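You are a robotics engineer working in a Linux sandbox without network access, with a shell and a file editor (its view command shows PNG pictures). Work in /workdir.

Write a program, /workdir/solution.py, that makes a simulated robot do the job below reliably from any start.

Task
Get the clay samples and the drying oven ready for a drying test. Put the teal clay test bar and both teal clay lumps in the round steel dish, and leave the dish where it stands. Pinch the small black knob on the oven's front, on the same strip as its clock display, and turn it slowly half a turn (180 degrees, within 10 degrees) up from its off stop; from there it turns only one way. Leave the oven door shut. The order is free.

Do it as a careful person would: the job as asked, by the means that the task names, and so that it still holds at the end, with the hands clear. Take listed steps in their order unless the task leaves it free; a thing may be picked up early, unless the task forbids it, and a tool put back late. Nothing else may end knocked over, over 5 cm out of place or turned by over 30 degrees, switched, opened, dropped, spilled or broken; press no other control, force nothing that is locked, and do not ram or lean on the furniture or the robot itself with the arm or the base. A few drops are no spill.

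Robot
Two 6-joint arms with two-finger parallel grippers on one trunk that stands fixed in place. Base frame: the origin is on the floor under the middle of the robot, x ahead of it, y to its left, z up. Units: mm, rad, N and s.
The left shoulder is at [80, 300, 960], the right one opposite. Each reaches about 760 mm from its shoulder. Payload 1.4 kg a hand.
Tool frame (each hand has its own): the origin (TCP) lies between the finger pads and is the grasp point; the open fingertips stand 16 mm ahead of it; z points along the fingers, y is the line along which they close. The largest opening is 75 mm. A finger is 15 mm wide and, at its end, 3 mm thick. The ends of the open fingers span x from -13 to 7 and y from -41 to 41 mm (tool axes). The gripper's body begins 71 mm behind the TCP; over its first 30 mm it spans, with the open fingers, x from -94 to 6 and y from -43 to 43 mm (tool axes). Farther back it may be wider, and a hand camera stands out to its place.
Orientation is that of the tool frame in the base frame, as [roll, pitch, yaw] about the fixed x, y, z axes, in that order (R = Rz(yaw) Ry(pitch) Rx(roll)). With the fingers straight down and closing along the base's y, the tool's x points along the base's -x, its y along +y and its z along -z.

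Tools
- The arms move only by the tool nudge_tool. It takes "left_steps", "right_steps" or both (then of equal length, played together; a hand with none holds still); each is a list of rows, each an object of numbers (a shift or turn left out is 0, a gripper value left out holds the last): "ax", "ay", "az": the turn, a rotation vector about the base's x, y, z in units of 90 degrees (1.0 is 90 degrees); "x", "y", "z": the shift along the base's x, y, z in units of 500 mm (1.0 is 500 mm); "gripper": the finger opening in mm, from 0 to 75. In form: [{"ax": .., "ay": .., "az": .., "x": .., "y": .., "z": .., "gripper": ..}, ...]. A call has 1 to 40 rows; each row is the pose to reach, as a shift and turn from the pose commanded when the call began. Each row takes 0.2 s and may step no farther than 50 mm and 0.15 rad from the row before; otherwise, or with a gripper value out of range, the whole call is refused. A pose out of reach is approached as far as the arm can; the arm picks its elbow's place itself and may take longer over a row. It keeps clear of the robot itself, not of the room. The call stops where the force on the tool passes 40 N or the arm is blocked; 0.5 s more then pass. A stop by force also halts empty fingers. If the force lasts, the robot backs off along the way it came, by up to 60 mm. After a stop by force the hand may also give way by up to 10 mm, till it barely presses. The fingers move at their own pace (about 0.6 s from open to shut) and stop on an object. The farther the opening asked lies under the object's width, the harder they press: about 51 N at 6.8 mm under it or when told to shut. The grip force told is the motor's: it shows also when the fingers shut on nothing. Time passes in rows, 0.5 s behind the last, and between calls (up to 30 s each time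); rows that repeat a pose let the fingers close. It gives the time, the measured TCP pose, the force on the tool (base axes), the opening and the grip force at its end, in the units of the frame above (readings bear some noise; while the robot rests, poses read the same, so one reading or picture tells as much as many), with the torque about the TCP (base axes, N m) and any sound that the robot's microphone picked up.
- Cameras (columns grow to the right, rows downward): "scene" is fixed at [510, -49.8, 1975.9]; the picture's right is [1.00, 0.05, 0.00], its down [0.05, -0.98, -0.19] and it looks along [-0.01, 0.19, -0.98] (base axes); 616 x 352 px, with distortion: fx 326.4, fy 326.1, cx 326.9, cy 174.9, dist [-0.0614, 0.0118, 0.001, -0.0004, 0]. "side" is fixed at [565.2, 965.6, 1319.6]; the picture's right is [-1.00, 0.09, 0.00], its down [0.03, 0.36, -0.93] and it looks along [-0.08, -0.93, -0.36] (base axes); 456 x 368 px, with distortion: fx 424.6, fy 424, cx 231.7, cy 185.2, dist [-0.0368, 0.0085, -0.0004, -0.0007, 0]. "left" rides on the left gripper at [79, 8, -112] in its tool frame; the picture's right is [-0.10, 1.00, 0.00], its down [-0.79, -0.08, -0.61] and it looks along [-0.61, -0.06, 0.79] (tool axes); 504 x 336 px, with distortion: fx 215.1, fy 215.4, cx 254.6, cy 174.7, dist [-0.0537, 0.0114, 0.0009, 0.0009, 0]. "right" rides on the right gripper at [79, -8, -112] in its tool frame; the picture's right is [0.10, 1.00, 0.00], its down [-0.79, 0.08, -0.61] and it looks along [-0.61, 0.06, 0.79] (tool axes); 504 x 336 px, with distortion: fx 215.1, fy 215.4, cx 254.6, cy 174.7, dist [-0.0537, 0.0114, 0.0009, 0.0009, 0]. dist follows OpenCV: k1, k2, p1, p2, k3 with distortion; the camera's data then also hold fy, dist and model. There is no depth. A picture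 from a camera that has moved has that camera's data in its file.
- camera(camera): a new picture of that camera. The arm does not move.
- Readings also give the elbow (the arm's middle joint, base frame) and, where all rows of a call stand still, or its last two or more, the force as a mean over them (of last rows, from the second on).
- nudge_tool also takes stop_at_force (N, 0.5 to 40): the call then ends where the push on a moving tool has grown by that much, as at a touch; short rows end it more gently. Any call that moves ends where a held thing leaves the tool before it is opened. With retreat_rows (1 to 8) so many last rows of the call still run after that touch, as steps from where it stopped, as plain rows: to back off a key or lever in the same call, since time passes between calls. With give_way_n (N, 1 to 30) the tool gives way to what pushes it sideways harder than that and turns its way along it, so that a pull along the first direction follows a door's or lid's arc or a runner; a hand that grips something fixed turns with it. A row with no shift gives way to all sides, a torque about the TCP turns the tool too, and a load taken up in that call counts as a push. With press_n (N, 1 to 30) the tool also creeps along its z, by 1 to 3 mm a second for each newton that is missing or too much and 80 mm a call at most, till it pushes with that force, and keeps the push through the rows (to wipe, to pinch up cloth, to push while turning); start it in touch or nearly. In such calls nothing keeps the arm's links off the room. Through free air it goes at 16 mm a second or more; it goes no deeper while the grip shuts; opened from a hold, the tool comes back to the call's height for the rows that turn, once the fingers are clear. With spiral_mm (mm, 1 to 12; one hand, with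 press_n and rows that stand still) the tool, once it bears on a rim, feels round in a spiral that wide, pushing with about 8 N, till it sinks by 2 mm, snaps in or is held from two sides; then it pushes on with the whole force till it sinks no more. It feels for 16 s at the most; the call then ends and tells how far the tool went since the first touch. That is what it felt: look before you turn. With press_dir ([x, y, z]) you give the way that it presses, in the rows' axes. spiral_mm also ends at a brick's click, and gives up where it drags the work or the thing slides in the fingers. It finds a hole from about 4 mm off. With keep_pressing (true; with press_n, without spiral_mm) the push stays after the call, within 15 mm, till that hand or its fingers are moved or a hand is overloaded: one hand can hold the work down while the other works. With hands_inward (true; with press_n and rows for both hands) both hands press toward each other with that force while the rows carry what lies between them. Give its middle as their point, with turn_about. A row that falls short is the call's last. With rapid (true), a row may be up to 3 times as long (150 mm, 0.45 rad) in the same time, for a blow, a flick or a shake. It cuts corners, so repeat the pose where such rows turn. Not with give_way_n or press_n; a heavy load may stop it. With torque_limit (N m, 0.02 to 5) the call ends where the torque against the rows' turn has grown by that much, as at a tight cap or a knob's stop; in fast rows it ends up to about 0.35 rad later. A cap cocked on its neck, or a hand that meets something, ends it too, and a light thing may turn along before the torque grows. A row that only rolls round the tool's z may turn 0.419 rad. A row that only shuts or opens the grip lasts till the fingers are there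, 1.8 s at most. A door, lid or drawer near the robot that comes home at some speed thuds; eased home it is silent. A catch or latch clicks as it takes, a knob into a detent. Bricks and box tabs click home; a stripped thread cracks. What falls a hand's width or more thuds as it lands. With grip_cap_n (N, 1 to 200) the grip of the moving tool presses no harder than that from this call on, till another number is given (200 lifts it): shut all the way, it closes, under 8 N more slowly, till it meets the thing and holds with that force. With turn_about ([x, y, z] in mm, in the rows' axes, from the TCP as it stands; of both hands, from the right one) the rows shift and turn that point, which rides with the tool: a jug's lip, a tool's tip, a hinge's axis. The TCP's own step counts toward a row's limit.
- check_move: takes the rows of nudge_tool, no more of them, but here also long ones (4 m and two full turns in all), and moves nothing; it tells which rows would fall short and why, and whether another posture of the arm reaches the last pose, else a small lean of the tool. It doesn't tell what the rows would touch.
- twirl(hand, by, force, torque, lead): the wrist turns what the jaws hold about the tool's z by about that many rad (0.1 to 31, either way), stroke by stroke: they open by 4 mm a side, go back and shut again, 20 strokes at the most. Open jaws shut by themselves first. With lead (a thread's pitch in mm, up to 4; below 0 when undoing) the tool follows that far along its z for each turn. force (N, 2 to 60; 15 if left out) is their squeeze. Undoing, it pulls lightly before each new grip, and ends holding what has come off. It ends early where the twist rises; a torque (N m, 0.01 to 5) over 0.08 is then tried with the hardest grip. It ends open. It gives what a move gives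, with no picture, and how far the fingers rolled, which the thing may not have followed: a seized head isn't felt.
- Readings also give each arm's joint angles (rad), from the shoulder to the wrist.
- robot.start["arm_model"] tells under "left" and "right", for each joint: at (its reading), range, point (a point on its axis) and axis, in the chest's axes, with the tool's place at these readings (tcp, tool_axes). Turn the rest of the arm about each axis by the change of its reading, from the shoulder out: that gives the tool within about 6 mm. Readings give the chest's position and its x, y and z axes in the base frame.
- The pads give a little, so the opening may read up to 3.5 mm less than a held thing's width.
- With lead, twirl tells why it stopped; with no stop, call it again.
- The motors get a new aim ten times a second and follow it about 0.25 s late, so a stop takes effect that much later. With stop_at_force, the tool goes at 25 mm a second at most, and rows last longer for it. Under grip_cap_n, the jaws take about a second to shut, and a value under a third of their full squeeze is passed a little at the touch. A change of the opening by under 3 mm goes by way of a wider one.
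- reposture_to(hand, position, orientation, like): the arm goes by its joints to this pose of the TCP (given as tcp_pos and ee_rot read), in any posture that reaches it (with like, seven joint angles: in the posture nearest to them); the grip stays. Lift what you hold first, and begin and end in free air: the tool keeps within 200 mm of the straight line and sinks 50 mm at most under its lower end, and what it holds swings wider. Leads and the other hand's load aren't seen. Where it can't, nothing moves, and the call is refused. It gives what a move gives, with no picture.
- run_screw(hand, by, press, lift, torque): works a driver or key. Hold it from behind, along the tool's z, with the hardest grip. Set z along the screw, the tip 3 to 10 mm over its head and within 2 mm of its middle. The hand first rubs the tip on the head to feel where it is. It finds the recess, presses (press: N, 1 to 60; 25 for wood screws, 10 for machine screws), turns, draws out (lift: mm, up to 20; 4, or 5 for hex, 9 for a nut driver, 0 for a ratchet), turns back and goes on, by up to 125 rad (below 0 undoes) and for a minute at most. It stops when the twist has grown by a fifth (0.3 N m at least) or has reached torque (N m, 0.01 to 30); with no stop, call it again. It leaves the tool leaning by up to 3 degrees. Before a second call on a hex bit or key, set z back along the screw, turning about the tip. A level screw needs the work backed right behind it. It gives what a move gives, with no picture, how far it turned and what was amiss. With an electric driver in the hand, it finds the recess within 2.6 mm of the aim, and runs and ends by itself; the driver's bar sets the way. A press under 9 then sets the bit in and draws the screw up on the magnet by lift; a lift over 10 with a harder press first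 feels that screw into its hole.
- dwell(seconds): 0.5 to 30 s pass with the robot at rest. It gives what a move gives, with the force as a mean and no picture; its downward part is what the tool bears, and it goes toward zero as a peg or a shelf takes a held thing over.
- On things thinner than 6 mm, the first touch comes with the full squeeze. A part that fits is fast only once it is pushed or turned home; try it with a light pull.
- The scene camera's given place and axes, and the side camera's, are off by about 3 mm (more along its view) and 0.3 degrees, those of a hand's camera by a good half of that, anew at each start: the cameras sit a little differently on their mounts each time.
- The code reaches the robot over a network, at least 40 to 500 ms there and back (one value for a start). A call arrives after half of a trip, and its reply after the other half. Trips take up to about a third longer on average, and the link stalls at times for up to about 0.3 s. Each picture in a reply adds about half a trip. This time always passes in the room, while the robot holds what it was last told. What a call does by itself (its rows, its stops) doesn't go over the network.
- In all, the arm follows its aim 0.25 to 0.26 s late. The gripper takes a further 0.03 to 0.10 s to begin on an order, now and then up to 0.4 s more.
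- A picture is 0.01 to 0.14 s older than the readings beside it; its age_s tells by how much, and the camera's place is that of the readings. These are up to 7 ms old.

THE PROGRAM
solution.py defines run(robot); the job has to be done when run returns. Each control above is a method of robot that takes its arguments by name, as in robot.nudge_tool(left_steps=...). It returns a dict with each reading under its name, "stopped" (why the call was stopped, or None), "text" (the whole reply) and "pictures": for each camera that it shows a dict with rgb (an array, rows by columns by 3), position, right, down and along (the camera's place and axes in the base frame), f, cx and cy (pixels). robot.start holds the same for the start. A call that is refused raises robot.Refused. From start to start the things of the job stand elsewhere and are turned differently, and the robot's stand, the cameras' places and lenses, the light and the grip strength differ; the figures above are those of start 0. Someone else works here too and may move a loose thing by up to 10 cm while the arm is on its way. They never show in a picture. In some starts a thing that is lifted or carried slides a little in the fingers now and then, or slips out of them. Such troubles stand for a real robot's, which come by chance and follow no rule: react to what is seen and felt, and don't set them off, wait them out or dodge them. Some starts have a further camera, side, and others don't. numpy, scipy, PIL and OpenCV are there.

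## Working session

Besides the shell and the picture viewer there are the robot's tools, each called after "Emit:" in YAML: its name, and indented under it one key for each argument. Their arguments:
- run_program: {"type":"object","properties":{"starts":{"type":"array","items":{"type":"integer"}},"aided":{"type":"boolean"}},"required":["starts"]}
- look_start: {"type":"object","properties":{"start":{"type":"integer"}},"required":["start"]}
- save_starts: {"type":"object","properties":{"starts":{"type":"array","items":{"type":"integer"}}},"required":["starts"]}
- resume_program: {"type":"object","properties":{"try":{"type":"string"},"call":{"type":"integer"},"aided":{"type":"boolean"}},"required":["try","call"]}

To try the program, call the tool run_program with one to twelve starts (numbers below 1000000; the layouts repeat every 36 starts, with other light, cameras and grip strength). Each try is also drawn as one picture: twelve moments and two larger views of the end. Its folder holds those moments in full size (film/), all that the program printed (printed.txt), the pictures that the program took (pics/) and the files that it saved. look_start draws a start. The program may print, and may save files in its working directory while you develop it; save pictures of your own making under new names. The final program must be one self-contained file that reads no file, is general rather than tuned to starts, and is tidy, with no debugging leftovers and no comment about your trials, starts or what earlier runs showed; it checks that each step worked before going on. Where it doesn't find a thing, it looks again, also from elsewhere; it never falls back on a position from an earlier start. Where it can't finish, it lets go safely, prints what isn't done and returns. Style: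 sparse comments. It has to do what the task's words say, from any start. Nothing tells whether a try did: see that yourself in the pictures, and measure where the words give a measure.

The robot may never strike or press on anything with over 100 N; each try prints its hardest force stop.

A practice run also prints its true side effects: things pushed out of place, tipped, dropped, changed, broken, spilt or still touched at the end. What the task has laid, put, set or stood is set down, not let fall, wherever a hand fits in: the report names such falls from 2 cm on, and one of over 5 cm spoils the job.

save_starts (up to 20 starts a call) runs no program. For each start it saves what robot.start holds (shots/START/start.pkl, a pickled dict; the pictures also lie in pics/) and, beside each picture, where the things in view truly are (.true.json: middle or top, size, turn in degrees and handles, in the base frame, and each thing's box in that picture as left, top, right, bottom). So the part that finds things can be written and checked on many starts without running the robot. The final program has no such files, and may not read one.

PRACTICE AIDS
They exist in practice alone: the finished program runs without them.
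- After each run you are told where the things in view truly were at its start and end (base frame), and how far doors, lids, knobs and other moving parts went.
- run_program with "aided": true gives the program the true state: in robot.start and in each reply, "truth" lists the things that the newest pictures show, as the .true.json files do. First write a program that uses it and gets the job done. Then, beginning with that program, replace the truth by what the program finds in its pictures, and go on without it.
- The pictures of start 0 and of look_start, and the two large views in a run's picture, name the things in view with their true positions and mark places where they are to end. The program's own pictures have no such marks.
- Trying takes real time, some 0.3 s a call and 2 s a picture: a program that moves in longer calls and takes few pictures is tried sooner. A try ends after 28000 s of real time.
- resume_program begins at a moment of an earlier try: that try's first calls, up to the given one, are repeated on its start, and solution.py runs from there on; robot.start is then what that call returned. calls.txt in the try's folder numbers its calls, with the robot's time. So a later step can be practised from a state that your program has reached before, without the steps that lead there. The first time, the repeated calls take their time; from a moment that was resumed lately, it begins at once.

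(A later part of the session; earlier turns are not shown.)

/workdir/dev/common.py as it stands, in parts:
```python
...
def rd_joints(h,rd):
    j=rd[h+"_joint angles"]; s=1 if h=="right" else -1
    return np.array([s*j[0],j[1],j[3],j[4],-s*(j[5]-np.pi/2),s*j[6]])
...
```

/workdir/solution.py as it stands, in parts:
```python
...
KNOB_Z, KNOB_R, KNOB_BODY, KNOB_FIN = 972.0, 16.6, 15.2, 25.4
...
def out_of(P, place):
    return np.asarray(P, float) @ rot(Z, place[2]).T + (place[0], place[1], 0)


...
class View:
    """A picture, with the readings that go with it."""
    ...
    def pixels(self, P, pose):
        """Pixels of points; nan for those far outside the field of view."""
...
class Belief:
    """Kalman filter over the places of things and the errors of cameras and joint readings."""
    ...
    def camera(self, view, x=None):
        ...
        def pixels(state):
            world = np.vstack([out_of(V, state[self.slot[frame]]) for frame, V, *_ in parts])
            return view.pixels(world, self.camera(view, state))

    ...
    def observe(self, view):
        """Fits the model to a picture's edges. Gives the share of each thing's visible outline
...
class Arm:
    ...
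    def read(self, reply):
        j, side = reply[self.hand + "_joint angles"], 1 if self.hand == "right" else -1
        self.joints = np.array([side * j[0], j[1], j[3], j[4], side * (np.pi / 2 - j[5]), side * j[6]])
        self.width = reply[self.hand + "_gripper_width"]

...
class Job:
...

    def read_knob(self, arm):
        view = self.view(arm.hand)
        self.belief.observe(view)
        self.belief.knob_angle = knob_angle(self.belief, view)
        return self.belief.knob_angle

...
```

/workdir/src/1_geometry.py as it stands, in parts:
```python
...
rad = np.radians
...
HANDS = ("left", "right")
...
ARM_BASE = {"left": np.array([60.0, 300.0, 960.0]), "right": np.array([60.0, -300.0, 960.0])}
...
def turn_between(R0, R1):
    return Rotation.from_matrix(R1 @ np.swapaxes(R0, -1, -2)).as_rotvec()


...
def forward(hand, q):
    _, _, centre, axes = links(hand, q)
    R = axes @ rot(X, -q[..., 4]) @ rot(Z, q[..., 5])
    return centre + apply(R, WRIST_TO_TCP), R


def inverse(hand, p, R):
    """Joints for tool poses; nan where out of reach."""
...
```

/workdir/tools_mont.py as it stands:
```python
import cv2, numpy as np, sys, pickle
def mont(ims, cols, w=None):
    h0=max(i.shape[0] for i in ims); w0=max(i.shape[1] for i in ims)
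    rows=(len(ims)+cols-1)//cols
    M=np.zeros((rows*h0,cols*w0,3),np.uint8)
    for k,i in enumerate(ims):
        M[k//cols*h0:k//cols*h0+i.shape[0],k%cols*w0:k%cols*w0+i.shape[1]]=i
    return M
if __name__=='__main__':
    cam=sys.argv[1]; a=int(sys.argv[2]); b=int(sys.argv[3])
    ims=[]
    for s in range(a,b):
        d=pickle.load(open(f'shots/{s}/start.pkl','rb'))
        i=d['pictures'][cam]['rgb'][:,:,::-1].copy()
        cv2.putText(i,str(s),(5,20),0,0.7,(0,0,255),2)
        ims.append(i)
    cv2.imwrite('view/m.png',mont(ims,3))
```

View /workdir/view/m.png

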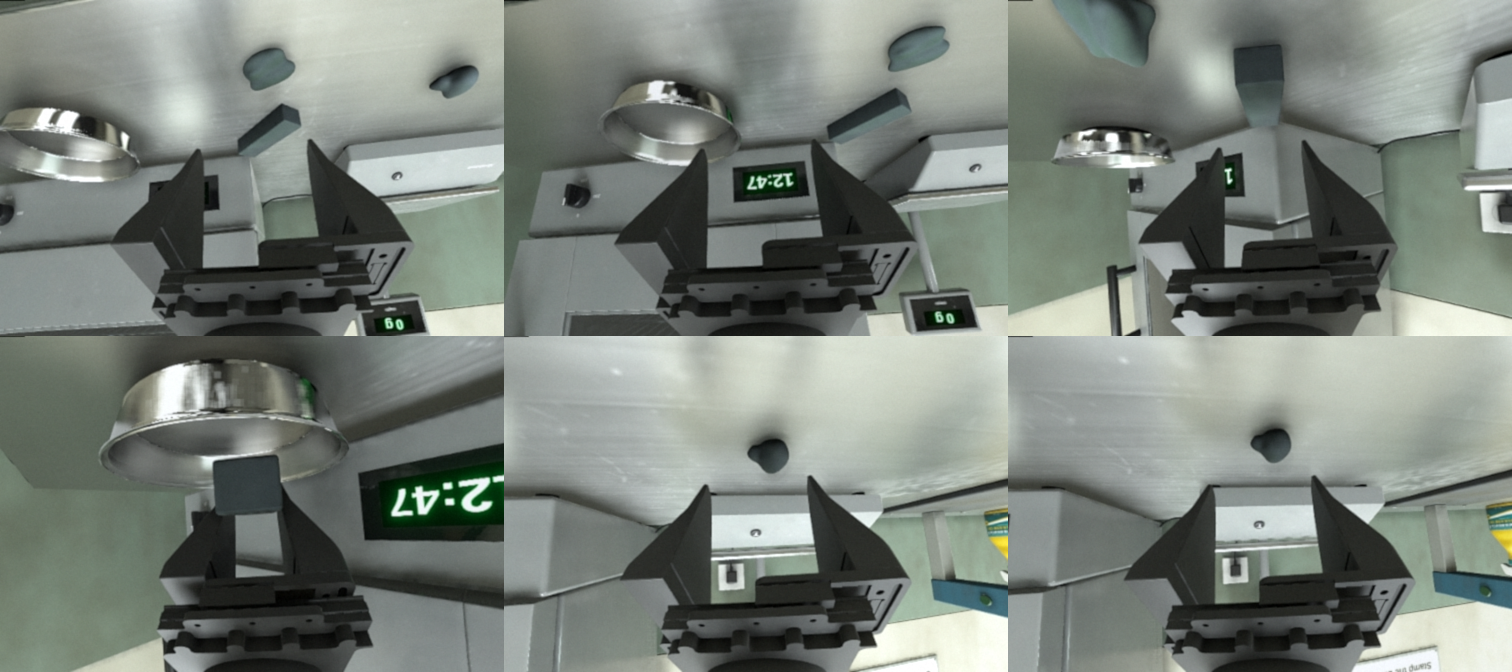

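```bash
cd /workdir && sed -n 18,112p runs/010_start3/trace.txt | sed -E 's/ button\[.*//; s/lead \[.*//' | cut -c1-210
```

```text
   #6 observe(view:left) -> {bar:0.97 dish:0.50 firs:0.95 oven:0.98 seco:1.00} off [ 1.  -0.9  0.1  0.  -0.2 -1.4] tcp [-0.2  6.5  6.4]
   #6 look_out(left [648.3 237.5   0. ]) -> view:left 
#6 t18 look_out(left [648.5 117.5   0. ])
      #7 t21 l rows 6 tcp [ 536.1  109.7 1004.9] F [-8.1  4.4 -4.9] w 75.0 0.1  
   #8 observe(view:left) -> {bar:0.94 dish:0.70 firs:1.00 oven:0.97 seco:0.92} off [ 0.7 -0.8  0.4 -0.3 -0.1 -1.5] tcp [1.9 4.7 5. ]
   #8 look_out(left [648.5 117.5   0. ]) -> view:left 
#8 t21 pick(left T(15.1 bar left t51 l0 s0 o56 h23 None))
      #9 t24 l rows 7 tcp [546.5  88.7 967.7] F [ 6.4 -4.8  2. ] w 56.0 0.0  
   #10 observe(view:left) -> {bar:0.91 dish:0.70 firs:1.00 oven:0.97 seco:0.83} off [ 0.7 -1.2  1.  -0.5 -0.4 -1.6] tcp [0.9 4.7 4.6]
      #11 t26 l rows 3 tcp [550.7  90.8 970.5] F [-1.5  0.1 -0.8] w 56.0 0.1  
   #11 settle([551.1  95.7 974.3] arr 3 2) -> 0.61 err [0.2 0.1 0.6] 
      #12 t29 l rows 8 tcp [573.1 100.8 926.2] F [ 0.4 -0.9  1.4] w 56.0 0.1  
      #13 t31 l rows 4 tcp [580.6 105.4 913.5] F [-5.   2.8 -0.1] w 56.0 0.0  
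   #13 settle([583.1 109.4 918.3] arr 2.00) -> 1.41 err [-0.7  0.9  0.8] 
      #14 t32 l rows 3 tcp [582.7 104.6 914.9] F [-0.7 -1.   1.1] w 29.5 52.8  
      #15 t35 l rows 8 tcp [550.7  91.1 964.2] F [-0.2  0.1  0.3] w 0.0 40.0 stopped in row 8 (left hand): the held thing left the tool; the commanded pose is now the measured one 
Starting over, as the left arm was stopped: stopped in row 8 (left hand): the held thing left the tool; the commanded pose is now the measured one.
#15 t35 recover(left)
      #16 t37 l rows 3 tcp [550.7  91.1 964.3] F [-1.5  1.4 -1.6] w 50.0 0.1  
      #17 t39 l rows 3 tcp [543.6  86.7 971.4] F [ 0.6  1.  -2.4] w 50.0 0.2  
#17 t39 survey()
#17 t39 park(left)
      #18 t42 l rows 12 tcp [ 394.8  300.2 1067. ] F [ 2.3 -2.8  3.8] w 50.0 0.1  
#18 t42 park(right)
   #19 find_dish( view:scene) -> [0.72 [582.9 -84.4   0. ]] 
   #19 find_clay( view:scene) -> [[True [568.8 103.6   0.4]] [False [666.8 225.6   0. ]] [False [658.8 355.6   0. ]]] 
   #19 observe(view:scene) -> {bar:1.00 dish:0.88 firs:1.00 oven:0.95 seco:1.00} 
   #19 survey() -> None {bar:[568.4 105.2  21.6] dish:[583.7 -85.5   0. ] firs:[668.2 227.1   0. ] oven:[ 717.8 -183.9    0. ] seco:[657.5 356.6   0. ]} in {}
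      TRUE bar[566.0, 99.0, 912.0, -159.0, 0] dish[581.0, -92.0, 921.0, -20.0, 0] lump0[655.0, 350.0, 909.0, 9.0, 22] lump1[667.0, 223.0, 910.0, 109.0, 26] dial0.0
#19 t42 park(left)
#19 t42 calibrate(right)
#19 t42 look_out(right [ 647.8 -183.9    0. ])
      #20 t50 r rows 11 tcp [ 538.3 -185.  1006.1] F [-8.2 -2.3 -4.4] w 75.0 0.0  
   #21 observe(view:right) -> {dish:0.90 oven:0.99} off [ 0.7 -0.1 -0.1 -1.1 -0.6  2.4] tcp [3.3 6.8 3.5]
   #21 look_out(right [ 647.8 -183.9    0. ]) -> view:right 
#21 t50 look_out(right [647.7 -23.9   0. ])
      #22 t53 r rows 7 tcp [ 485.   -31.  1008.3] F [-5.  -3.3 -2.9] w 75.0 0.0  
   #23 observe(view:right) -> {bar:1.00 dish:0.90 firs:1.00 oven:0.74 seco:1.00} off [ 0.6 -0.1  0.  -1.3 -0.5  2. ] tcp [1.9 7.7 2.5]
   #23 look_out(right [647.7 -23.9   0. ]) -> view:right 
#23 t53 pick(right T(15.3 bar right t51 l0 s0 o56 h22 None))
      #24 t56 r rows 6 tcp [530.7  80.5 967.6] F [-5.9 -5.5 -0.8] w 56.0 0.0  
   #25 observe(view:right) -> {bar:1.00 dish:0.82 oven:0.94 seco:0.87} off [ 0.5  0.1 -0.3 -0.7 -0.7  1.9] tcp [-0.2  5.6  2.8]
      #26 t58 r rows 3 tcp [535.6  86.8 975.6] F [2.6 3.3 1.8] w 56.0 0.1  
      #27 t59 r rows 3 tcp [530.5  84.5 968.6] F [-2.5 -2.2 -2.3] w 56.0 0.1  
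   #27 settle([531.9  90.2 974.3] arr 3 2) -> 3.17 err [-1.2 -0.3 -2.9] 
      #28 t62 r rows 7 tcp [557.3  93.  928. ] F [-5.5 -5.3 -1. ] w 56.0 0.0  
      #29 t64 r rows 4 tcp [565.8  98.2 916.9] F [4.6 5.2 2.1] w 56.0 0.1  
      #30 t65 r rows 2 tcp [565.8  98.2 917.5] F [5.3 4.8 0.3] w 56.0 0.0  
      #31 t66 r rows 2 tcp [565.4  97.7 915.1] F [4.2 3.1 0.6] w 56.0 0.2  
   #31 settle([564.3 102.7 918.3] arr 2.00) -> 1.52 err [ 1.2  0.9 -0.1] 
      #32 t68 r rows 3 tcp [564.9  97.3 915.1] F [2.4 3.2 0.1] w 29.5 52.4  
      #33 t71 r rows 8 tcp [533.4  84.1 967.3] F [ 0.   0.7 -0.5] w 0.0 39.1 stopped in row 8 (right hand): the held thing left the tool; the commanded pose is now the measured one 
Starting over, as the right arm was stopped: stopped in row 8 (right hand): the held thing left the tool; the commanded pose is now the measured one.
#33 t71 recover(right)
      #34 t73 r rows 3 tcp [533.5  84.  967.3] F [ 0.   0.2 -0.3] w 50.0 0.0  
      #35 t74 r rows 3 tcp [528.6  81.8 973.7] F [ 3.4  2.6 -0.2] w 50.0 0.1  
#35 t74 survey()
#35 t74 park(left)
#35 t74 park(right)
      #36 t78 r rows 17 tcp [ 388.3 -300.  1058.4] F [2.9 1.7 4.2] w 50.0 0.1  
   #37 find_dish( view:scene) -> [0.72 [583.1 -85.8   0. ]] 
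   #37 find_clay( view:scene) -> [[True [546.6  94.1   0.4]] [False [666.2 224.5   0. ]] [False [655.8 356.5   0. ]]] 
   #37 observe(view:scene) -> {bar:1.00 dish:0.89 firs:1.00 oven:0.96 seco:1.00} 
   #37 survey() -> None {bar:[547.   94.2  21.7] dish:[583.9 -86.7   0. ] firs:[667.7 226.2   0. ] oven:[ 718.3 -184.7    0.2] seco:[656.4 356.    0. ]} in {}
      TRUE bar[545.0, 89.0, 912.0, -159.0, 0] dish[581.0, -92.0, 921.0, -20.0, 0] lump0[655.0, 350.0, 909.0, 9.0, 22] lump1[667.0, 223.0, 910.0, 109.0, 26] dial0.0
#37 t78 park(left)
#37 t78 pick(right T(15.7 bar right t45 l0 s0 o56 h22 None))
      #38 t87 r rows 17 tcp [514.6  72.2 965.4] F [-9.  -9.  -4.1] w 56.0 0.1  
   #39 observe(view:right) -> {bar:1.00 dish:0.93 oven:0.87 seco:0.86} off [ 0.6  0.  -0.2 -0.6 -0.8  2.2] tcp [-1.   6.3  2.8]
      #40 t90 r rows 3 tcp [512.   75.5 971. ] F [-0.8 -1.8 -2. ] w 56.0 0.1  
   #40 settle([512.7  82.1 974.9] arr 3 2) -> 2.65 err [-2.2  0.  -1.6] 
      #41 t92 r rows 7 tcp [537.2  83.7 926.5] F [-6.9 -6.6 -1.8] w 56.0 0.1  
      #42 t94 r rows 4 tcp [544.3  85.1 917.4] F [-5.6 -4.9 -0.3] w 56.0 0.1  
      #43 t95 r rows 2 tcp [543.2  89.  917.8] F [1.5 0.6 0.4] w 56.0 0.1  
      #44 t96 r rows 2 tcp [544.3  86.3 915.3] F [0.7 1.4 1.1] w 56.0 0.0  
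   #44 settle([542.4  93.3 918.9] arr 2.00) -> 1.26 err [ 0.8 -0.4 -0.8] 
      #45 t98 r rows 3 tcp [543.3  86.8 915.4] F [-1.6 -2.  -0.3] w 29.5 52.8  
      #46 t101 r rows 8 tcp [510.9  72.8 960.9] F [ 2.7  2.1 -1.4] w 29.5 52.6  
   #46 pick(right T(15.7 bar right t45 l0 s0 o56 h22 None)) -> None {dish:[585.9 -87.4   0. ] firs:[667.7 226.2   0. ] oven:[ 718.3 -184.8    0.2] seco:[657.7 355.8   0. ]} in {}
      TRUE bar[513.0, 76.0, 957.0, -159.0, 2] dish[581.0, -92.0, 921.0, -20.0, 0] lump0[655.0, 350.0, 909.0, 9.0, 22] lump1[667.0, 223.0, 910.0, 109.0, 26] dial0.0
#46 t101 set_down(right T(15.7 bar right t45 l0 s0 o56 h22 None))
      #47 t104 r rows 11 tcp [572.2 -81.2 970.6] F [ 5.2  3.3 -0.8] w 29.5 52.9  
   #48 find_dish( view:right) -> [0.39 [586.9 -87.8   0. ]] 
   #48 observe(view:right) -> {dish:0.88 firs:0.83 oven:0.94 seco:0.94} off [ 0.7 -0.2  0.1 -0.7 -0.8  2.1] tcp [-0.5  6.8  3.3]
   #48 check_dish(view:right) -> True 
      #49 t106 r rows 2 tcp [574.6 -83.2 969.8] F [ 1.8  1.  -0.6] w 29.5 52.9  
   #49 settle([575.2 -76.2 974.9] arr 2.50) -> 2.23 err [-1.2 -0.3 -1.8] 
      #50 t108 r rows 6 tcp [575.5 -84.1 937.5] F [ 0.6 -0.2  0.1] w 29.5 53.5  
      #51 t110 r rows 3 tcp [574.2 -81.5 927.7] F [-0.2  0.1  0.2] w 29.5 52.5  
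   #51 settle([575.2 -76.2 931.9] arr 2.50 2) -> 1.77 err [-0.9  1.3 -0.9] 
#51 t110 let_go(right [ 0.  0. 43.])
      #52 t112 r rows 3 tcp [575.  -81.4 928.4] F [-3.2 -1.5 -0.6] w 39.5 0.1  
      #53 t114 r rows 6 tcp [578.2 -80.7 980.9] F [-0.1  0.4 -2.9] w 39.5 0.1  
   #53 set_down(right T(15.7 bar right t45 l0 s0 o56 h22 None)) -> None {dish:[585.  -88.1  -0. ] firs:[668.1 228.5   0. ] oven:[ 718.5 -184.9    0.2] seco:[656.2 354.8   0. ]} in {}
      TRUE bar[575.0, -80.0, 926.0, -165.0, 0] dish[581.0, -92.0, 921.0, -20.0, 0] lump0[655.0, 350.0, 909.0, 9.0, 22] lump1[667.0, 223.0, 910.0, 109.0, 26] dial0.0
```

View /workdir/runs/010_start3/film.png

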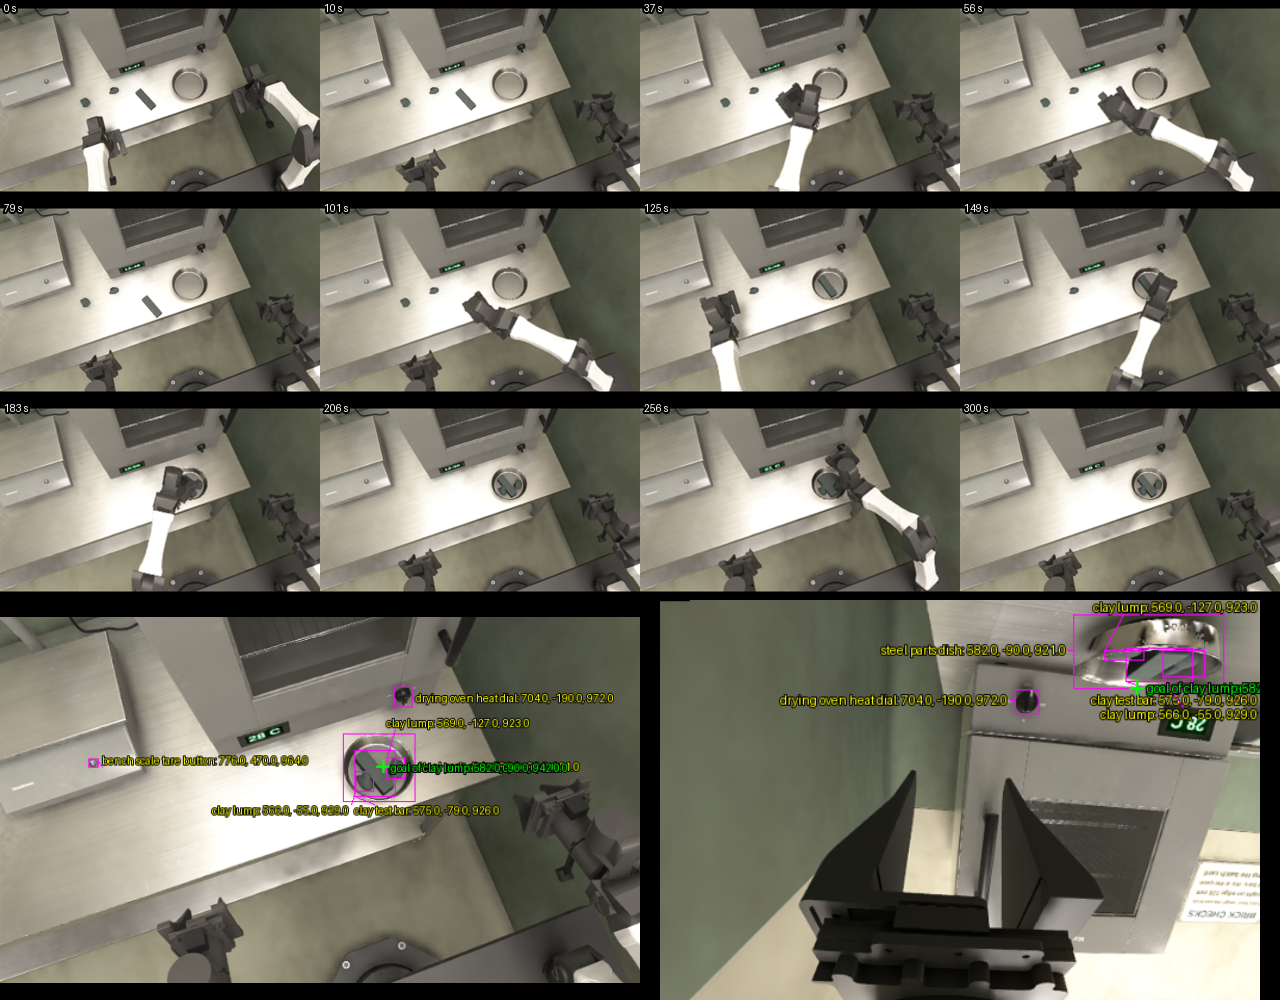

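```bash
cd /workdir && cat > dev/fr2.py <<'E'
from common import *
from scipy.spatial.transform import Rotation as Ro
def calls(run):
    log=pickle.load(open(f'/workdir/runs/{run}/log.pkl','rb'))
    st=log[0][2]; J={h:rd_joints(h,st) for h in HANDS}; C={h:forward(h,J[h]) for h in HANDS}; A=dict(J); out=[]
    for n,(name,kw,rd) in enumerate(log):
        if name!='nudge_tool': continue
        h='left' if 'left_steps' in kw else 'right'
        rows=np.array([[r.get(k,0) for k in('x','y','z','ax','ay','az')] for r in kw[h+'_steps']])
        p=C[h][0]+500*rows[:,:3]; R=Ro.from_rotvec(rows[:,3:]*np.pi/2).as_matrix()@C[h][1]
        aims=np.vstack([A[h],inverse(h,p,R)]); j=rd_joints(h,rd)
        out.append(dict(n=n,h=h,aims=aims,j0=J[h],j=j,stop=rd['stopped'],w=rd[h+'_gripper_width'],ff=rd[h+'_finger_force'],F=np.array(rd[h+'_ft_force']),t=rd['clock']))
        J[h]=j; C[h]=(p[-1],R[-1]); A[h]=aims[-1]
        if rd['stopped']: C[h]=forward(h,j); A[h]=j
    return out
if __name__=='__main__':
    for c in calls(sys.argv[1])[int(sys.argv[2]):int(sys.argv[3])]:
        a=c['aims']
        print('%3d %s %2d'%(c['n'],c['h'][0],len(a)-1),'daim',np.degrees(a[-1]-a[0]).round(1),'dj',np.degrees(c['j']-c['j0']).round(1),'lag',np.degrees(a[-1]-c['j']).round(2),'G' if c['ff']>10 else '')
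E
cd dev; python3 - <<'E'
from fr2 import *
for c in calls('010_start0')[2:19]:
    a=c['aims']; f=lambda v,k:' '.join(k%x for x in np.degrees(v))
    print('%3d %s %2d'%(c['n'],c['h'][0],len(a)-1),'| daim',f(a[-1]-a[0],'%6.1f'),'| dj',f(c['j']-c['j0'],'%6.1f'),'| lag',f(a[-1]-c['j'],'%5.2f'),'G' if c['ff']>10 else '')
print()
for c in calls('010_start4')[14:60]:
    a=c['aims']; f=lambda v,k:' '.join(k%x for x in np.degrees(v))
    print('%3d %s %2d'%(c['n'],c['h'][0],len(a)-1),'| daim',f(a[-1]-a[0],'%6.1f'),'| dj',f(c['j']-c['j0'],'%6.1f'),'| lag',f(a[-1]-c['j'],'%5.2f'),'G' if c['ff']>10 else '')
E
```

```text
  5 l 11 | daim   -9.7   58.8  -62.6   35.5    6.3   -7.5 | dj   -9.7   58.2  -61.9   34.6    6.0   -7.3 | lag -0.05  0.78 -0.78  0.39  0.31 -0.13 
  7 l  6 | daim  -14.6    8.7  -14.1    6.1    6.2  -13.1 | dj  -14.5    9.1  -14.8    6.2    6.2  -12.7 | lag -0.19  0.37 -0.10  0.27  0.35 -0.61 
  9 l 10 | daim   28.9    7.4    3.6  -20.1  -46.7   51.0 | dj   28.5    7.2    3.5  -19.8  -45.6   50.1 | lag  0.17  0.55  0.01 -0.11 -0.78  0.29 
 11 l  7 | daim   -2.2    5.8   -0.8   -6.8    1.3   -1.4 | dj   -1.8    5.6   -1.1   -6.5    0.3   -0.8 | lag -0.24  0.79  0.26 -0.42  0.25 -0.28 
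 12 l  5 | daim   -0.6    1.9    0.3   -1.6    0.6   -0.4 | dj   -0.6    1.9    0.6   -1.7    0.8   -0.3 | lag -0.26  0.83 -0.02 -0.26  0.06 -0.37 
 13 l  3 | daim    0.0    0.0    0.0    0.0    0.0    0.0 | dj    0.0    0.2   -0.3    0.1   -0.1    0.0 | lag -0.26  0.60  0.32 -0.38  0.17 -0.37 G
 14 l  8 | daim    3.0   -8.8    0.5    9.0   -2.7    2.9 | dj    2.6   -6.4    1.3    9.1   -1.7    2.2 | lag  0.15 -1.77 -0.49 -0.51 -0.80  0.32 G
 15 l 16 | daim  -26.8   12.1  -19.3   -0.3   15.6  -16.8 | dj  -26.5    9.5  -17.6   -0.8   14.8  -16.3 | lag -0.21  0.82 -2.23  0.03 -0.05 -0.23 G
 17 l  3 | daim    0.0    0.4   -1.9    0.6   -1.6    0.7 | dj   -0.1    0.4   -1.7    1.0   -1.1    0.4 | lag -0.10  0.79 -2.45 -0.44 -0.59  0.03 G
 18 l  2 | daim    0.4   -0.0   -0.3   -0.4    1.0   -0.7 | dj    0.2    0.7   -2.5    0.7    0.3   -0.3 | lag  0.09  0.11 -0.20 -1.56  0.10 -0.41 G
 19 l  3 | daim   -0.4   -2.1    1.4   -0.9    0.0   -0.0 | dj   -0.2   -0.8    2.3   -1.5    0.2   -0.3 | lag -0.12 -1.23 -1.20 -0.94 -0.04 -0.11 G
 20 l  8 | daim    0.4   -1.7   10.6   -8.7   -0.7    0.6 | dj    0.1   -1.3    9.5   -8.1   -0.2    0.4 | lag  0.12 -1.68 -0.09 -1.49 -0.58  0.09 G
 21 l  4 | daim   -0.0   -0.4    3.4   -2.8    0.7   -0.5 | dj    0.0   -0.4    3.3   -2.8    0.1   -0.3 | lag  0.12 -1.68 -0.02 -1.48  0.10 -0.10 G
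 22 l  3 | daim    0.0    0.0    0.0    0.0    0.0    0.0 | dj   -0.1   -0.4    0.2   -1.2    0.3    0.0 | lag  0.24 -1.28 -0.25 -0.27 -0.24 -0.10 
 23 l  7 | daim    0.0    3.9  -13.9   11.2   -0.0    0.0 | dj    0.1    1.6  -12.7   10.0   -0.1    0.0 | lag  0.12  1.02 -1.38  0.89 -0.13 -0.10 
 24 l 16 | daim   21.5  -88.4   94.9  -24.0   18.1  -15.2 | dj   21.3  -87.4   93.4  -22.6   17.7  -15.1 | lag  0.37  0.08  0.10 -0.49  0.29 -0.22 
 26 l 11 | daim   16.7   63.8  -52.8   14.7   -1.3    1.3 | dj   16.7   63.4  -52.0   13.5   -0.9    1.0 | lag  0.37  0.46 -0.65  0.70 -0.09  0.08 

 21 r  6 | daim    0.4    0.2    7.3   -7.4   -0.8   -0.1 | dj    0.4    0.3    6.1   -7.2   -0.3   -0.2 | lag -0.04 -0.06  0.57 -1.64 -0.35 -0.11 G
 22 r  4 | daim   -0.4    0.0    2.9   -2.5    0.7    0.5 | dj   -0.3   -0.4    2.2   -2.2    0.1    0.0 | lag -0.06  0.34  1.20 -2.00  0.27  0.34 G
 23 r  3 | daim    0.2    0.1    0.5   -0.3   -0.0    0.0 | dj    0.1   -0.3    0.7   -0.8    0.0    0.0 | lag -0.00  0.78  1.03 -1.48  0.27  0.38 G
 24 r  3 | daim   -0.0    0.5    0.0    1.0    0.0    0.0 | dj    0.0   -0.2    0.3   -0.3    0.0    0.0 | lag -0.00  1.46  0.79 -0.18  0.27  0.42 G
 25 r  3 | daim    0.0    0.0    0.0    0.0    0.0    0.0 | dj    0.0    0.1    0.5   -0.1    0.0    0.0 | lag -0.00  1.34  0.27 -0.06  0.27  0.42 
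 26 r  6 | daim    0.0   -2.4   -9.2    9.2    0.0    0.0 | dj    0.1   -0.2   -8.1    8.5    0.2    0.1 | lag -0.12 -0.85 -0.85  0.63  0.04  0.36 
 27 r 11 | daim   -8.9  -60.7   58.5  -24.9    5.4   -7.4 | dj   -8.5  -61.1   57.2  -23.9    5.0   -6.9 | lag -0.53 -0.51  0.43 -0.35  0.47 -0.17 
 29 l 11 | daim   -9.4   57.3  -60.4   35.1    6.2   -7.4 | dj   -9.4   57.0  -60.0   34.1    6.2   -7.6 | lag -0.06  0.47 -0.55  0.75  0.07 -0.11 
 31 l  6 | daim  -16.1    9.5  -15.2    6.7    8.8  -13.9 | dj  -15.9    9.4  -15.9    7.7    8.4  -13.5 | lag -0.24  0.55  0.20 -0.18  0.50 -0.52 
 33 l  8 | daim   22.6    3.7    5.2  -14.5  -12.8   18.9 | dj   22.3    3.8    6.0  -15.2  -12.2   18.5 | lag  0.04  0.52 -0.65  0.47 -0.11 -0.08 
 35 l  3 | daim    0.1   -1.5   -0.7    0.7    0.7   -0.0 | dj    0.1   -0.2   -0.8    1.0    0.3   -0.1 | lag -0.01 -0.81 -0.55  0.13  0.31  0.03 
 36 l  7 | daim    0.1    7.0    0.1   -6.4   -0.6    0.1 | dj   -0.2    5.7    0.2   -5.8    0.1   -0.1 | lag  0.29  0.56 -0.59 -0.38 -0.37  0.24 
 37 l  4 | daim    0.2    1.8   -0.5   -1.7   -0.2    0.3 | dj    0.3    1.9   -0.7   -1.7   -0.3    0.2 | lag  0.14  0.39 -0.37 -0.44 -0.24  0.27 
 38 l  3 | daim    0.0    0.0    0.0    0.0    0.0    0.0 | dj    0.0   -0.1    0.0   -0.6    0.0    0.0 | lag  0.14  0.51 -0.37  0.19 -0.24  0.27 G
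 39 l  8 | daim   -0.4   -9.1    0.5    7.5    0.6   -0.0 | dj   -0.2   -7.7    0.7    7.2    0.1    0.2 | lag -0.01 -0.86 -0.52  0.50  0.26  0.10 G
 40 l 18 | daim  -37.2    6.3   -9.6   11.7   21.8  -31.8 | dj  -37.3    5.3  -10.1   12.2   21.9  -31.5 | lag  0.04  0.07 -0.05 -0.02  0.14 -0.19 G
 42 l  2 | daim    0.4   -1.6    0.1   -0.7   -1.0    0.7 | dj    0.2   -0.1   -0.5   -0.1   -0.6    0.3 | lag  0.25 -1.43  0.58 -0.62 -0.25  0.15 G
 43 l  8 | daim    1.5    4.9    3.6   -7.5   -0.7    1.2 | dj    1.6    2.9    4.2   -7.7   -0.7    1.3 | lag  0.13  0.60 -0.03 -0.46 -0.23  0.10 G
 44 l  5 | daim    0.4    2.1   -0.2   -2.0   -0.2    0.4 | dj    0.4    1.7    0.4   -2.3   -0.2    0.3 | lag  0.11  0.93 -0.64 -0.10 -0.21  0.19 G
 45 l  3 | daim    0.0    0.0    0.0    0.0    0.0    0.0 | dj   -0.1    0.0    0.0    0.0    0.1    0.0 | lag  0.23  0.93 -0.64 -0.10 -0.32  0.19 
 46 l  8 | daim   -2.2   -7.2   -3.5    9.9    1.6   -2.2 | dj   -1.8   -4.8   -4.4   10.0    0.9   -1.9 | lag -0.18 -1.41  0.30 -0.19  0.35 -0.15 
 47 l 15 | daim   39.1  -74.0   80.6  -40.4  -23.2   33.0 | dj   38.5  -75.0   80.9  -40.6  -22.4   32.4 | lag  0.45 -0.39  0.02 -0.02 -0.48  0.43 
 49 r 15 | daim   31.4   79.1  -89.1   47.8   -1.3    1.9 | dj   30.7   78.2  -88.7   47.5   -0.6    1.5 | lag  0.25  0.42 -0.03 -0.03 -0.23  0.22 
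 51 r  3 | daim    0.4   -3.4    3.5   -2.5    1.1   -1.1 | dj    0.4   -2.2    3.2   -2.1    0.9   -0.8 | lag  0.23 -0.79  0.23 -0.43 -0.04 -0.08 
 52 r  7 | daim   -0.2    5.8    2.5   -6.6   -0.7    0.5 | dj    0.0    3.9    3.2   -6.9   -0.7    0.3 | lag -0.01  1.10 -0.46 -0.13 -0.07  0.10 
 53 r  4 | daim   -0.0    1.7   -1.0   -1.2    0.4   -0.4 | dj    0.0    1.7   -0.9   -1.2    0.2   -0.4 | lag -0.05  1.09 -0.62 -0.17  0.13  0.07 
 54 r  2 | daim   -0.0    0.1    0.7    0.8   -0.0    0.4 | dj   -0.1    0.6   -0.3    0.4    0.0    0.4 | lag -0.04  0.61  0.43  0.26  0.13  0.09 
 55 r  3 | daim    0.0    0.0    0.0    0.0    0.0    0.0 | dj    0.0    0.0    0.0   -0.1    0.4   -0.1 | lag -0.04  0.61  0.43  0.32 -0.27  0.15 G
 56 r  8 | daim    0.3   -7.1   -3.9    8.5   -0.3    0.0 | dj    0.1   -5.0   -3.5    9.0   -0.3    0.0 | lag  0.19 -1.47  0.02 -0.13 -0.21  0.15 G
 57 r 23 | daim  -13.4    4.9   -7.7   19.7  -25.9   58.6 | dj  -12.9    2.9   -7.2   19.3  -25.7   58.3 | lag -0.32  0.46 -0.53  0.23 -0.40  0.46 G
 59 r  3 | daim   -0.6   -2.1   -0.2    0.1   -0.4    0.2 | dj   -0.8    0.0   -1.3    1.0   -0.3    0.5 | lag -0.09 -1.63  0.55 -0.68 -0.52  0.11 G
 60 r  2 | daim    0.4   -0.2    1.2   -1.0   -0.1   -0.4 | dj    0.2   -0.4    0.7   -0.7    0.0    0.0 | lag  0.06 -1.41  1.08 -1.00 -0.60 -0.25 G
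 61 r  2 | daim    0.0    2.0    0.3   -0.1   -0.1   -0.2 | dj    0.1    0.2    1.2   -0.9   -0.1   -0.3 | lag  0.00  0.43  0.17 -0.23 -0.55 -0.21 G
 62 r  9 | daim    0.0   -5.0   12.5   -9.5   -0.0    0.0 | dj    0.0   -3.6   12.9   -9.6   -0.1    0.0 | lag  0.00 -0.92 -0.26 -0.07 -0.44 -0.21 G
 63 r  4 | daim   -0.0    1.8    2.6   -2.4    0.3    0.0 | dj    0.0   -0.1    2.9   -2.5    0.0    0.0 | lag  0.00  0.93 -0.55 -0.03 -0.10 -0.21 G
 64 r  3 | daim    0.0    0.0    0.0    0.0    0.0    0.0 | dj    0.0    0.2   -0.3    0.0   -0.1    0.0 | lag  0.00  0.75 -0.26 -0.03  0.01 -0.21 
 65 r  8 | daim    0.0    3.5  -16.5   12.8   -0.0    0.0 | dj   -0.1    3.5  -16.0   12.3    0.0   -0.1 | lag  0.06  0.78 -0.70  0.49  0.01 -0.09 
 66 r 16 | daim  -18.5  -81.5   94.0  -65.0   26.6  -59.8 | dj  -17.9  -80.3   92.5  -63.9   25.8  -59.6 | lag -0.47 -0.41  0.77 -0.60  0.80 -0.32 
 68 l 16 | daim  -17.1   85.0  -94.6   41.0   10.7  -13.7 | dj  -16.6   83.9  -94.3   40.5   10.0  -12.8 | lag -0.05  0.77 -0.32  0.44  0.24 -0.47 
 70 l  3 | daim   -0.5   -2.6    0.7   -0.4    0.5   -0.6 | dj   -0.4   -0.3    0.2    0.2    0.3   -0.7 | lag -0.14 -1.52  0.25 -0.17  0.36 -0.34 
 71 l  2 | daim   -0.1   -0.5    0.2   -0.2    0.1    0.5 | dj    0.0   -1.2    0.8   -0.6    0.3    0.2 | lag -0.20 -0.77 -0.37  0.22  0.15 -0.10 
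 72 l  8 | daim    0.9    8.0   -1.0   -5.3   -1.0    0.4 | dj    0.4    6.4   -0.7   -5.1    0.0    0.0 | lag  0.35  0.86 -0.72 -0.01 -0.84  0.34 
 73 l  4 | daim    0.3    1.9   -1.2   -1.0   -0.6    0.5 | dj    0.5    1.8   -1.4   -0.7   -1.1    0.5 | lag  0.24  0.97 -0.50 -0.32 -0.34  0.34 
 74 l  3 | daim    0.0    0.0    0.0    0.0    0.0    0.0 | dj    0.0    0.2    0.0   -0.8    0.0    0.2 | lag  0.24  0.74 -0.50  0.48 -0.34  0.11 G
 75 l  8 | daim   -1.3   -9.5    1.4    6.7    1.4   -1.1 | dj   -0.8   -7.4    1.4    7.2    0.5   -0.7 | lag -0.26 -1.30 -0.43 -0.04  0.65 -0.30 G
 76 l 12 | daim  -21.8   -6.0   13.0    0.1   12.6  -18.9 | dj  -22.0   -7.9   12.6    0.4   12.8  -18.9 | lag -0.05  0.60 -0.07 -0.33  0.39 -0.25 G
```

```bash
cd /workdir/dev && cat > fr3.py <<'E'
from fr2 import *
from scipy.optimize import least_squares
# model accuracy and start poses
for run in sys.argv[1:]:
    log=pickle.load(open(f'/workdir/runs/{run}/log.pkl','rb'))
    E=[]
    for n,kw,rd in log:
        if 'left_tcp_pos' in rd:
            for h in HANDS:
                p,R=forward(h,rd_joints(h,rd)); E.append(np.r_[p-rd[h+'_tcp_pos'],np.degrees(turn_between(R,Ro.from_euler('xyz',rd[h+'_ee_rot']).as_matrix()))])
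    E=np.array(E); print(run,'fk err max',abs(E).max(0),'start',log[0][2]['left_tcp_pos'],log[0][2]['right_tcp_pos'])
    cs=calls(run)
    for h in HANDS:
        c=[x for x in cs if x['h']==h]
        stops=[k for k,x in enumerate(c) if x['stop']]
        c=c[:stops[0]] if stops else c
        if len(c)<15: continue
        A=np.array([x['aims'][-1] for x in c]); Jn=np.array([x['j'] for x in c]); G=np.array([x['ff']>10 and 20<x['w'] for x in c])
        d=np.array([np.sign(x['aims'][-1]-x['aims'][max(-4,-len(x['aims']))]) for x in c])
        ok=np.array([(abs(x['j']-x['j0'])>rad(1.0))&(abs(x['aims'][-1]-x['aims'][-2])>1e-4) for x in c])&(d==np.sign(Jn-np.array([x['j0'] for x in c])))
        ok&=~G[:,None]
        p,R=forward(h,A)
        def res(v,full=False):
            a=inverse(h,p+v[:3],R@Ro.from_rotvec(v[3:6]/100).as_matrix())
            r=np.nan_to_num(np.degrees(a-Jn)-d*v[6:12]-v[12:18])
            return r if full else np.r_[r[ok],v[:6]*.02,v[12:]*.5]
        s=least_squares(res,np.zeros(18),loss='soft_l1',f_scale=.2); r=res(s.x,True)
        print(h,len(c),'dp',s.x[:3],'dR',s.x[3:6]*.573,'fr',s.x[6:12],'sag',s.x[12:]); print('    rms',np.array([np.sqrt(np.mean(r[ok[:,i],i]**2)) for i in range(6)]),ok.sum(0))
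E
python3 fr3.py 010_start0 010_start1 010_start3 010_start4
```

```text
010_start0 fk err max [0.53 0.74 1.15 0.11 0.17 0.15] start [398.0, 299.4, 887.1] [398.1, -300.1, 885.6]
left 69 dp [-1.37  0.01 -3.24] dR [-0.24  0.56  0.04] fr [0.23 0.69 0.66 0.53 0.2  0.18] sag [-0.04  0.15  0.12  0.16  0.2  -0.04]
    rms [0.24 0.29 0.46 0.3  0.18 0.18] [31 45 34 47 23 23]
right 32 dp [ 0.36 -2.73  0.65] dR [ 0.22 -0.28  0.17] fr [0.25 0.7  0.4  0.5  0.4  0.35] sag [-0.26 -0.13  0.13 -0.4   0.03  0.01]
    rms [0.12 0.34 0.34 0.29 0.2  0.14] [10 16 17 15 11  9]
010_start1 fk err max [0.6  0.75 1.22 0.13 0.16 0.18] start [398.5, 300.4, 885.4] [397.2, -297.7, 884.0]
left 52 dp [-1.28  2.29 -2.57] dR [-0.25  0.17  0.  ] fr [0.23 0.55 0.35 0.36 0.3  0.21] sag [ 0.19 -0.06  0.66 -0.24  0.07  0.12]
    rms [0.17 0.32 0.52 0.37 0.18 0.11] [ 8 18 20 21  8  9]
right 50 dp [-0.35  1.11  1.36] dR [-0.05 -0.21 -0.01] fr [0.28 0.79 0.42 0.24 0.34 0.41] sag [ 0.08 -0.08 -0.21 -0.12 -0.17  0.04]
    rms [0.14 0.25 0.24 0.32 0.28 0.22] [12 22 20 21 11  9]
010_start3 fk err max [0.49 0.71 1.32 0.15 0.24 0.21] start [396.8, 300.7, 885.0] [396.6, -301.0, 884.8]
010_start4 fk err max [0.69 0.93 0.94 0.17 0.17 0.2 ] start [397.2, 299.6, 885.1] [397.4, -297.5, 884.6]
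left 31 dp [-1.79 -0.64 -1.08] dR [-0.23  0.2   0.25] fr [ 0.1   0.73 -0.02  0.16  0.18  0.38] sag [-0.24 -0.33  0.2   0.05  0.35  0.01]
    rms [0.1  0.3  0.33 0.31 0.14 0.19] [ 8 14 10 13  8  8]
right 89 dp [-1.84  1.39  2.36] dR [-0.07  0.01 -0.43] fr [0.25 0.75 0.43 0.36 0.3  0.19] sag [ 0.21 -0.21 -0.46  0.52 -0.09 -0.23]
    rms [0.18 0.44 0.47 1.22 0.3  0.19] [19 37 33 42 16 16]
```

```bash
cd /workdir/dev && cat > fr4.py <<'E'
from fr2 import *
D=[]
for run in sys.argv[1:]:
    cs=calls(run)
    for h in HANDS:
        c=[x for x in cs if x['h']==h]
        for x in c:
            a=x['aims']
            if x['stop'] or len(a)<4: continue
            p,R=forward(h,x['j'])
            if p[2]<950 or p[0]>670: continue
            d=np.sign(a[-1]-a[-3]); dj=x['j']-x['j0']
            ok=(abs(dj)>rad(1.5))&(d==np.sign(dj))&(abs(a[-1]-a[-3])>2e-3)
            load=(x['ff']>10)*(1. if x['w']<32 else .35)*(x['w']>20)
            D.append((run+h,np.degrees(a[-1]-x['j']),d,ok,np.linalg.norm((p-ARM_BASE[h])[:2]),load,x['j'],np.degrees(a[-1]-a[-3])))
for i in range(6):
    S=[d for d in D if d[3][i]]; y=np.array([d[1][i] for d in S]); w=np.array([d[2][i] for d in S]); r=np.array([d[4] for d in S])/100-5.5; l=np.array([d[5] for d in S]); v=np.array([d[7][i] for d in S])
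    G=np.array([[d[0]==k for k in sorted({e[0] for e in D})] for d in S],float)
    for nm,F in (('w',[w]),('w,l',[w,l]),('w,l,wr,r',[w,l,w*r,r]),('w,l,wr,r,wl,v',[w,l,w*r,r,w*l,np.tanh(v/2)])):
        A=np.c_[np.array(F).T,G]; c=np.linalg.lstsq(A,y,rcond=None)[0]
        print(i,len(y),nm,c[:len(F)],'rms %.2f'%np.std(y-A@c))
E
python3 fr4.py 010_start0 010_start1 010_start3 010_start4
```

```text
0 108 w [0.2] rms 0.21
0 108 w,l [0.2 0.1] rms 0.20
0 108 w,l,wr,r [0.19 0.05 0.   0.03] rms 0.20
0 108 w,l,wr,r,wl,v [ 0.22  0.02  0.    0.03 -0.05 -0.04] rms 0.20
1 150 w [0.67] rms 0.42
1 150 w,l [ 0.65 -0.76] rms 0.36
1 150 w,l,wr,r [ 0.77 -0.54  0.17 -0.07] rms 0.30
1 150 w,l,wr,r,wl,v [ 0.73 -0.55  0.19 -0.07 -0.01  0.06] rms 0.30
2 149 w [0.47] rms 0.56
2 149 w,l [ 0.48 -0.29] rms 0.55
2 149 w,l,wr,r [ 0.42 -0.13  0.05 -0.15] rms 0.54
2 149 w,l,wr,r,wl,v [ 0.19 -0.08  0.13 -0.17 -0.12  0.33] rms 0.54
3 156 w [0.36] rms 0.50
3 156 w,l [ 0.38 -0.7 ] rms 0.45
3 156 w,l,wr,r [ 0.29 -0.77 -0.14  0.02] rms 0.43
3 156 w,l,wr,r,wl,v [ 0.06 -0.72 -0.08  0.03 -0.25  0.39] rms 0.42
4 85 w [0.29] rms 0.29
4 85 w,l [ 0.29 -0.22] rms 0.29
4 85 w,l,wr,r [ 0.35 -0.3   0.06  0.01] rms 0.28
4 85 w,l,wr,r,wl,v [ 0.06 -0.41  0.01 -0.01  0.34  0.44] rms 0.25
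5 78 w [0.28] rms 0.19
5 78 w,l [0.28 0.11] rms 0.19
5 78 w,l,wr,r [ 0.28  0.14  0.01 -0.02] rms 0.19
5 78 w,l,wr,r,wl,v [ 0.17  0.14  0.01 -0.01  0.05  0.15] rms 0.18
```

```bash
cd /workdir/dev && cat > replay.py <<'E'
"""Re-run a try's own solution.py on its logged replies, collecting the belief before every observe()."""
import sys,pickle,os,io,contextlib,copy,numpy as np
def replay(run,quiet=True):
    d=f'/workdir/runs/{run}'
    if os.path.exists(d+'/obs.pkl'): return pickle.load(open(d+'/obs.pkl','rb'))
    log=pickle.load(open(d+'/log.pkl','rb'))
    class Fake:
        start=log[0][2]; Refused=type('Refused',(Exception,),{}); k=0
        def __getattr__(s,name):
            def call(**kw):
                s.k+=1; assert log[s.k][0]==name,(s.k,name,log[s.k][0]); return log[s.k][2]
            return call
    g={'REPLAY':True}; exec(compile(open(d+'/solution.py').read(),'sol','exec'),g)
    out=[]; f=g['Belief'].observe; fake=Fake()
    def obs(b,v,*a,**k):
        fr=sys._getframe(1); callers=[]
        while fr: callers.append(fr.f_code.co_name); fr=fr.f_back
        e=dict(n=fake.k,name=v.name,x=b.x.copy(),P=b.P.copy(),slot=b.slot,known=set(b.known),knob=b.knob_angle,pic=log[fake.k][2]['pictures'][v.name],joints=v.joints,widths=v.widths,loads=v.loads,truth=copy.deepcopy(g['SPY'].truth),callers=callers)
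        e['res']=f(b,v,*a,**k); e['x1']=b.x.copy(); e['P1']=b.P.copy(); out.append(e); return e['res']
    g['Belief'].observe=obs
    with contextlib.redirect_stdout(io.StringIO()) as s: g['run'](fake)
    if fake.k!=len(log)-1: print('replay ended early',fake.k,len(log),s.getvalue()[-400:])
    pickle.dump(out,open(d+'/obs.pkl','wb')); return out
if __name__=='__main__':
    for r in sys.argv[1:]: print(r,len(replay(r)))
E
cat >> common.py <<'E'
from replay import replay
def restore(e,after=False):
    b=Belief(); x,P=(e['x1'],e['P1']) if after else (e['x'],e['P'])
    src=[];dst=[]
    for k,s in e['slot'].items():
        if k in b.slot:
            n=min(s.stop-s.start,b.slot[k].stop-b.slot[k].start); src+=list(range(s.start,s.start+n)); dst+=list(range(b.slot[k].start,b.slot[k].start+n))
    b.x[dst]=x[src]; b.P[np.ix_(dst,dst)]=P[np.ix_(src,src)]; b.known=set(e['known']); b.knob_angle=e['knob']
    return b,View(e['name'],e['pic'],e['joints'],e['widths'],e['loads'])
E
(python3 replay.py 010_start0 010_start1 & python3 replay.py 010_start3 010_start4; wait)
cat > t_knob.py <<'E'
from common import *
ims=[]
for run in sys.argv[1:]:
    for e in replay(run):
        if 'read_knob' in e['callers']:
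            b,v=restore(e,True); ang=[t for n,t in e['truth'].items() if 'dial' in n][0]['now']
            u=v.pixels(out_of((-12,0,KNOB_Z),b['oven']),b.camera(v)).astype(int)
            c=cv2.getRectSubPix(v.rgb,(110,90),tuple(u.astype(float).tolist()))
            c=cv2.resize((255*(c/255)**.6).clip(0,255).astype(np.uint8)[:,:,::-1].copy(),None,fx=3,fy=3,interpolation=cv2.INTER_CUBIC)
            cv2.putText(c,'%s %.0f'%(run[4:],ang),(5,20),0,.6,(0,0,255),2); ims.append(c)
cv2.imwrite('/workdir/view/m.png',mont(ims,4))
E
python3 t_knob.py 010_start0 010_start1 010_start3 010_start4
```

```text
replay ended early 122 134     ^^^^^^^^^^^^^^^^^
AssertionError: (122, 'nudge_tool', 'camera')
l", line 910, in grip
  File "sol", line 900, in send
  File "sol", line 1260, in call
  File "/workdir/dev/replay.py", line 11, in call
    s.k+=1; assert log[s.k][0]==name,(s.k,name,log[s.k][0]); return log[s.k][2]
                   ^^^^^^^^^^^^^^^^^
AssertionError: (122, 'nudge_tool', 'camera')

END calls 121 clock 273 cpu 30

010_start3 25
010_start4 30
replay ended early 118 143     ^^^^^^^^^^^^^^^^^
AssertionError: (118, 'nudge_tool', 'camera')
l", line 910, in grip
  File "sol", line 900, in send
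  File "sol", line 1260, in call
  File "/workdir/dev/replay.py", line 11, in call
    s.k+=1; assert log[s.k][0]==name,(s.k,name,log[s.k][0]); return log[s.k][2]
                   ^^^^^^^^^^^^^^^^^
AssertionError: (118, 'nudge_tool', 'camera')

END calls 117 clock 250 cpu 50

010_start0 36
010_start1 26
```

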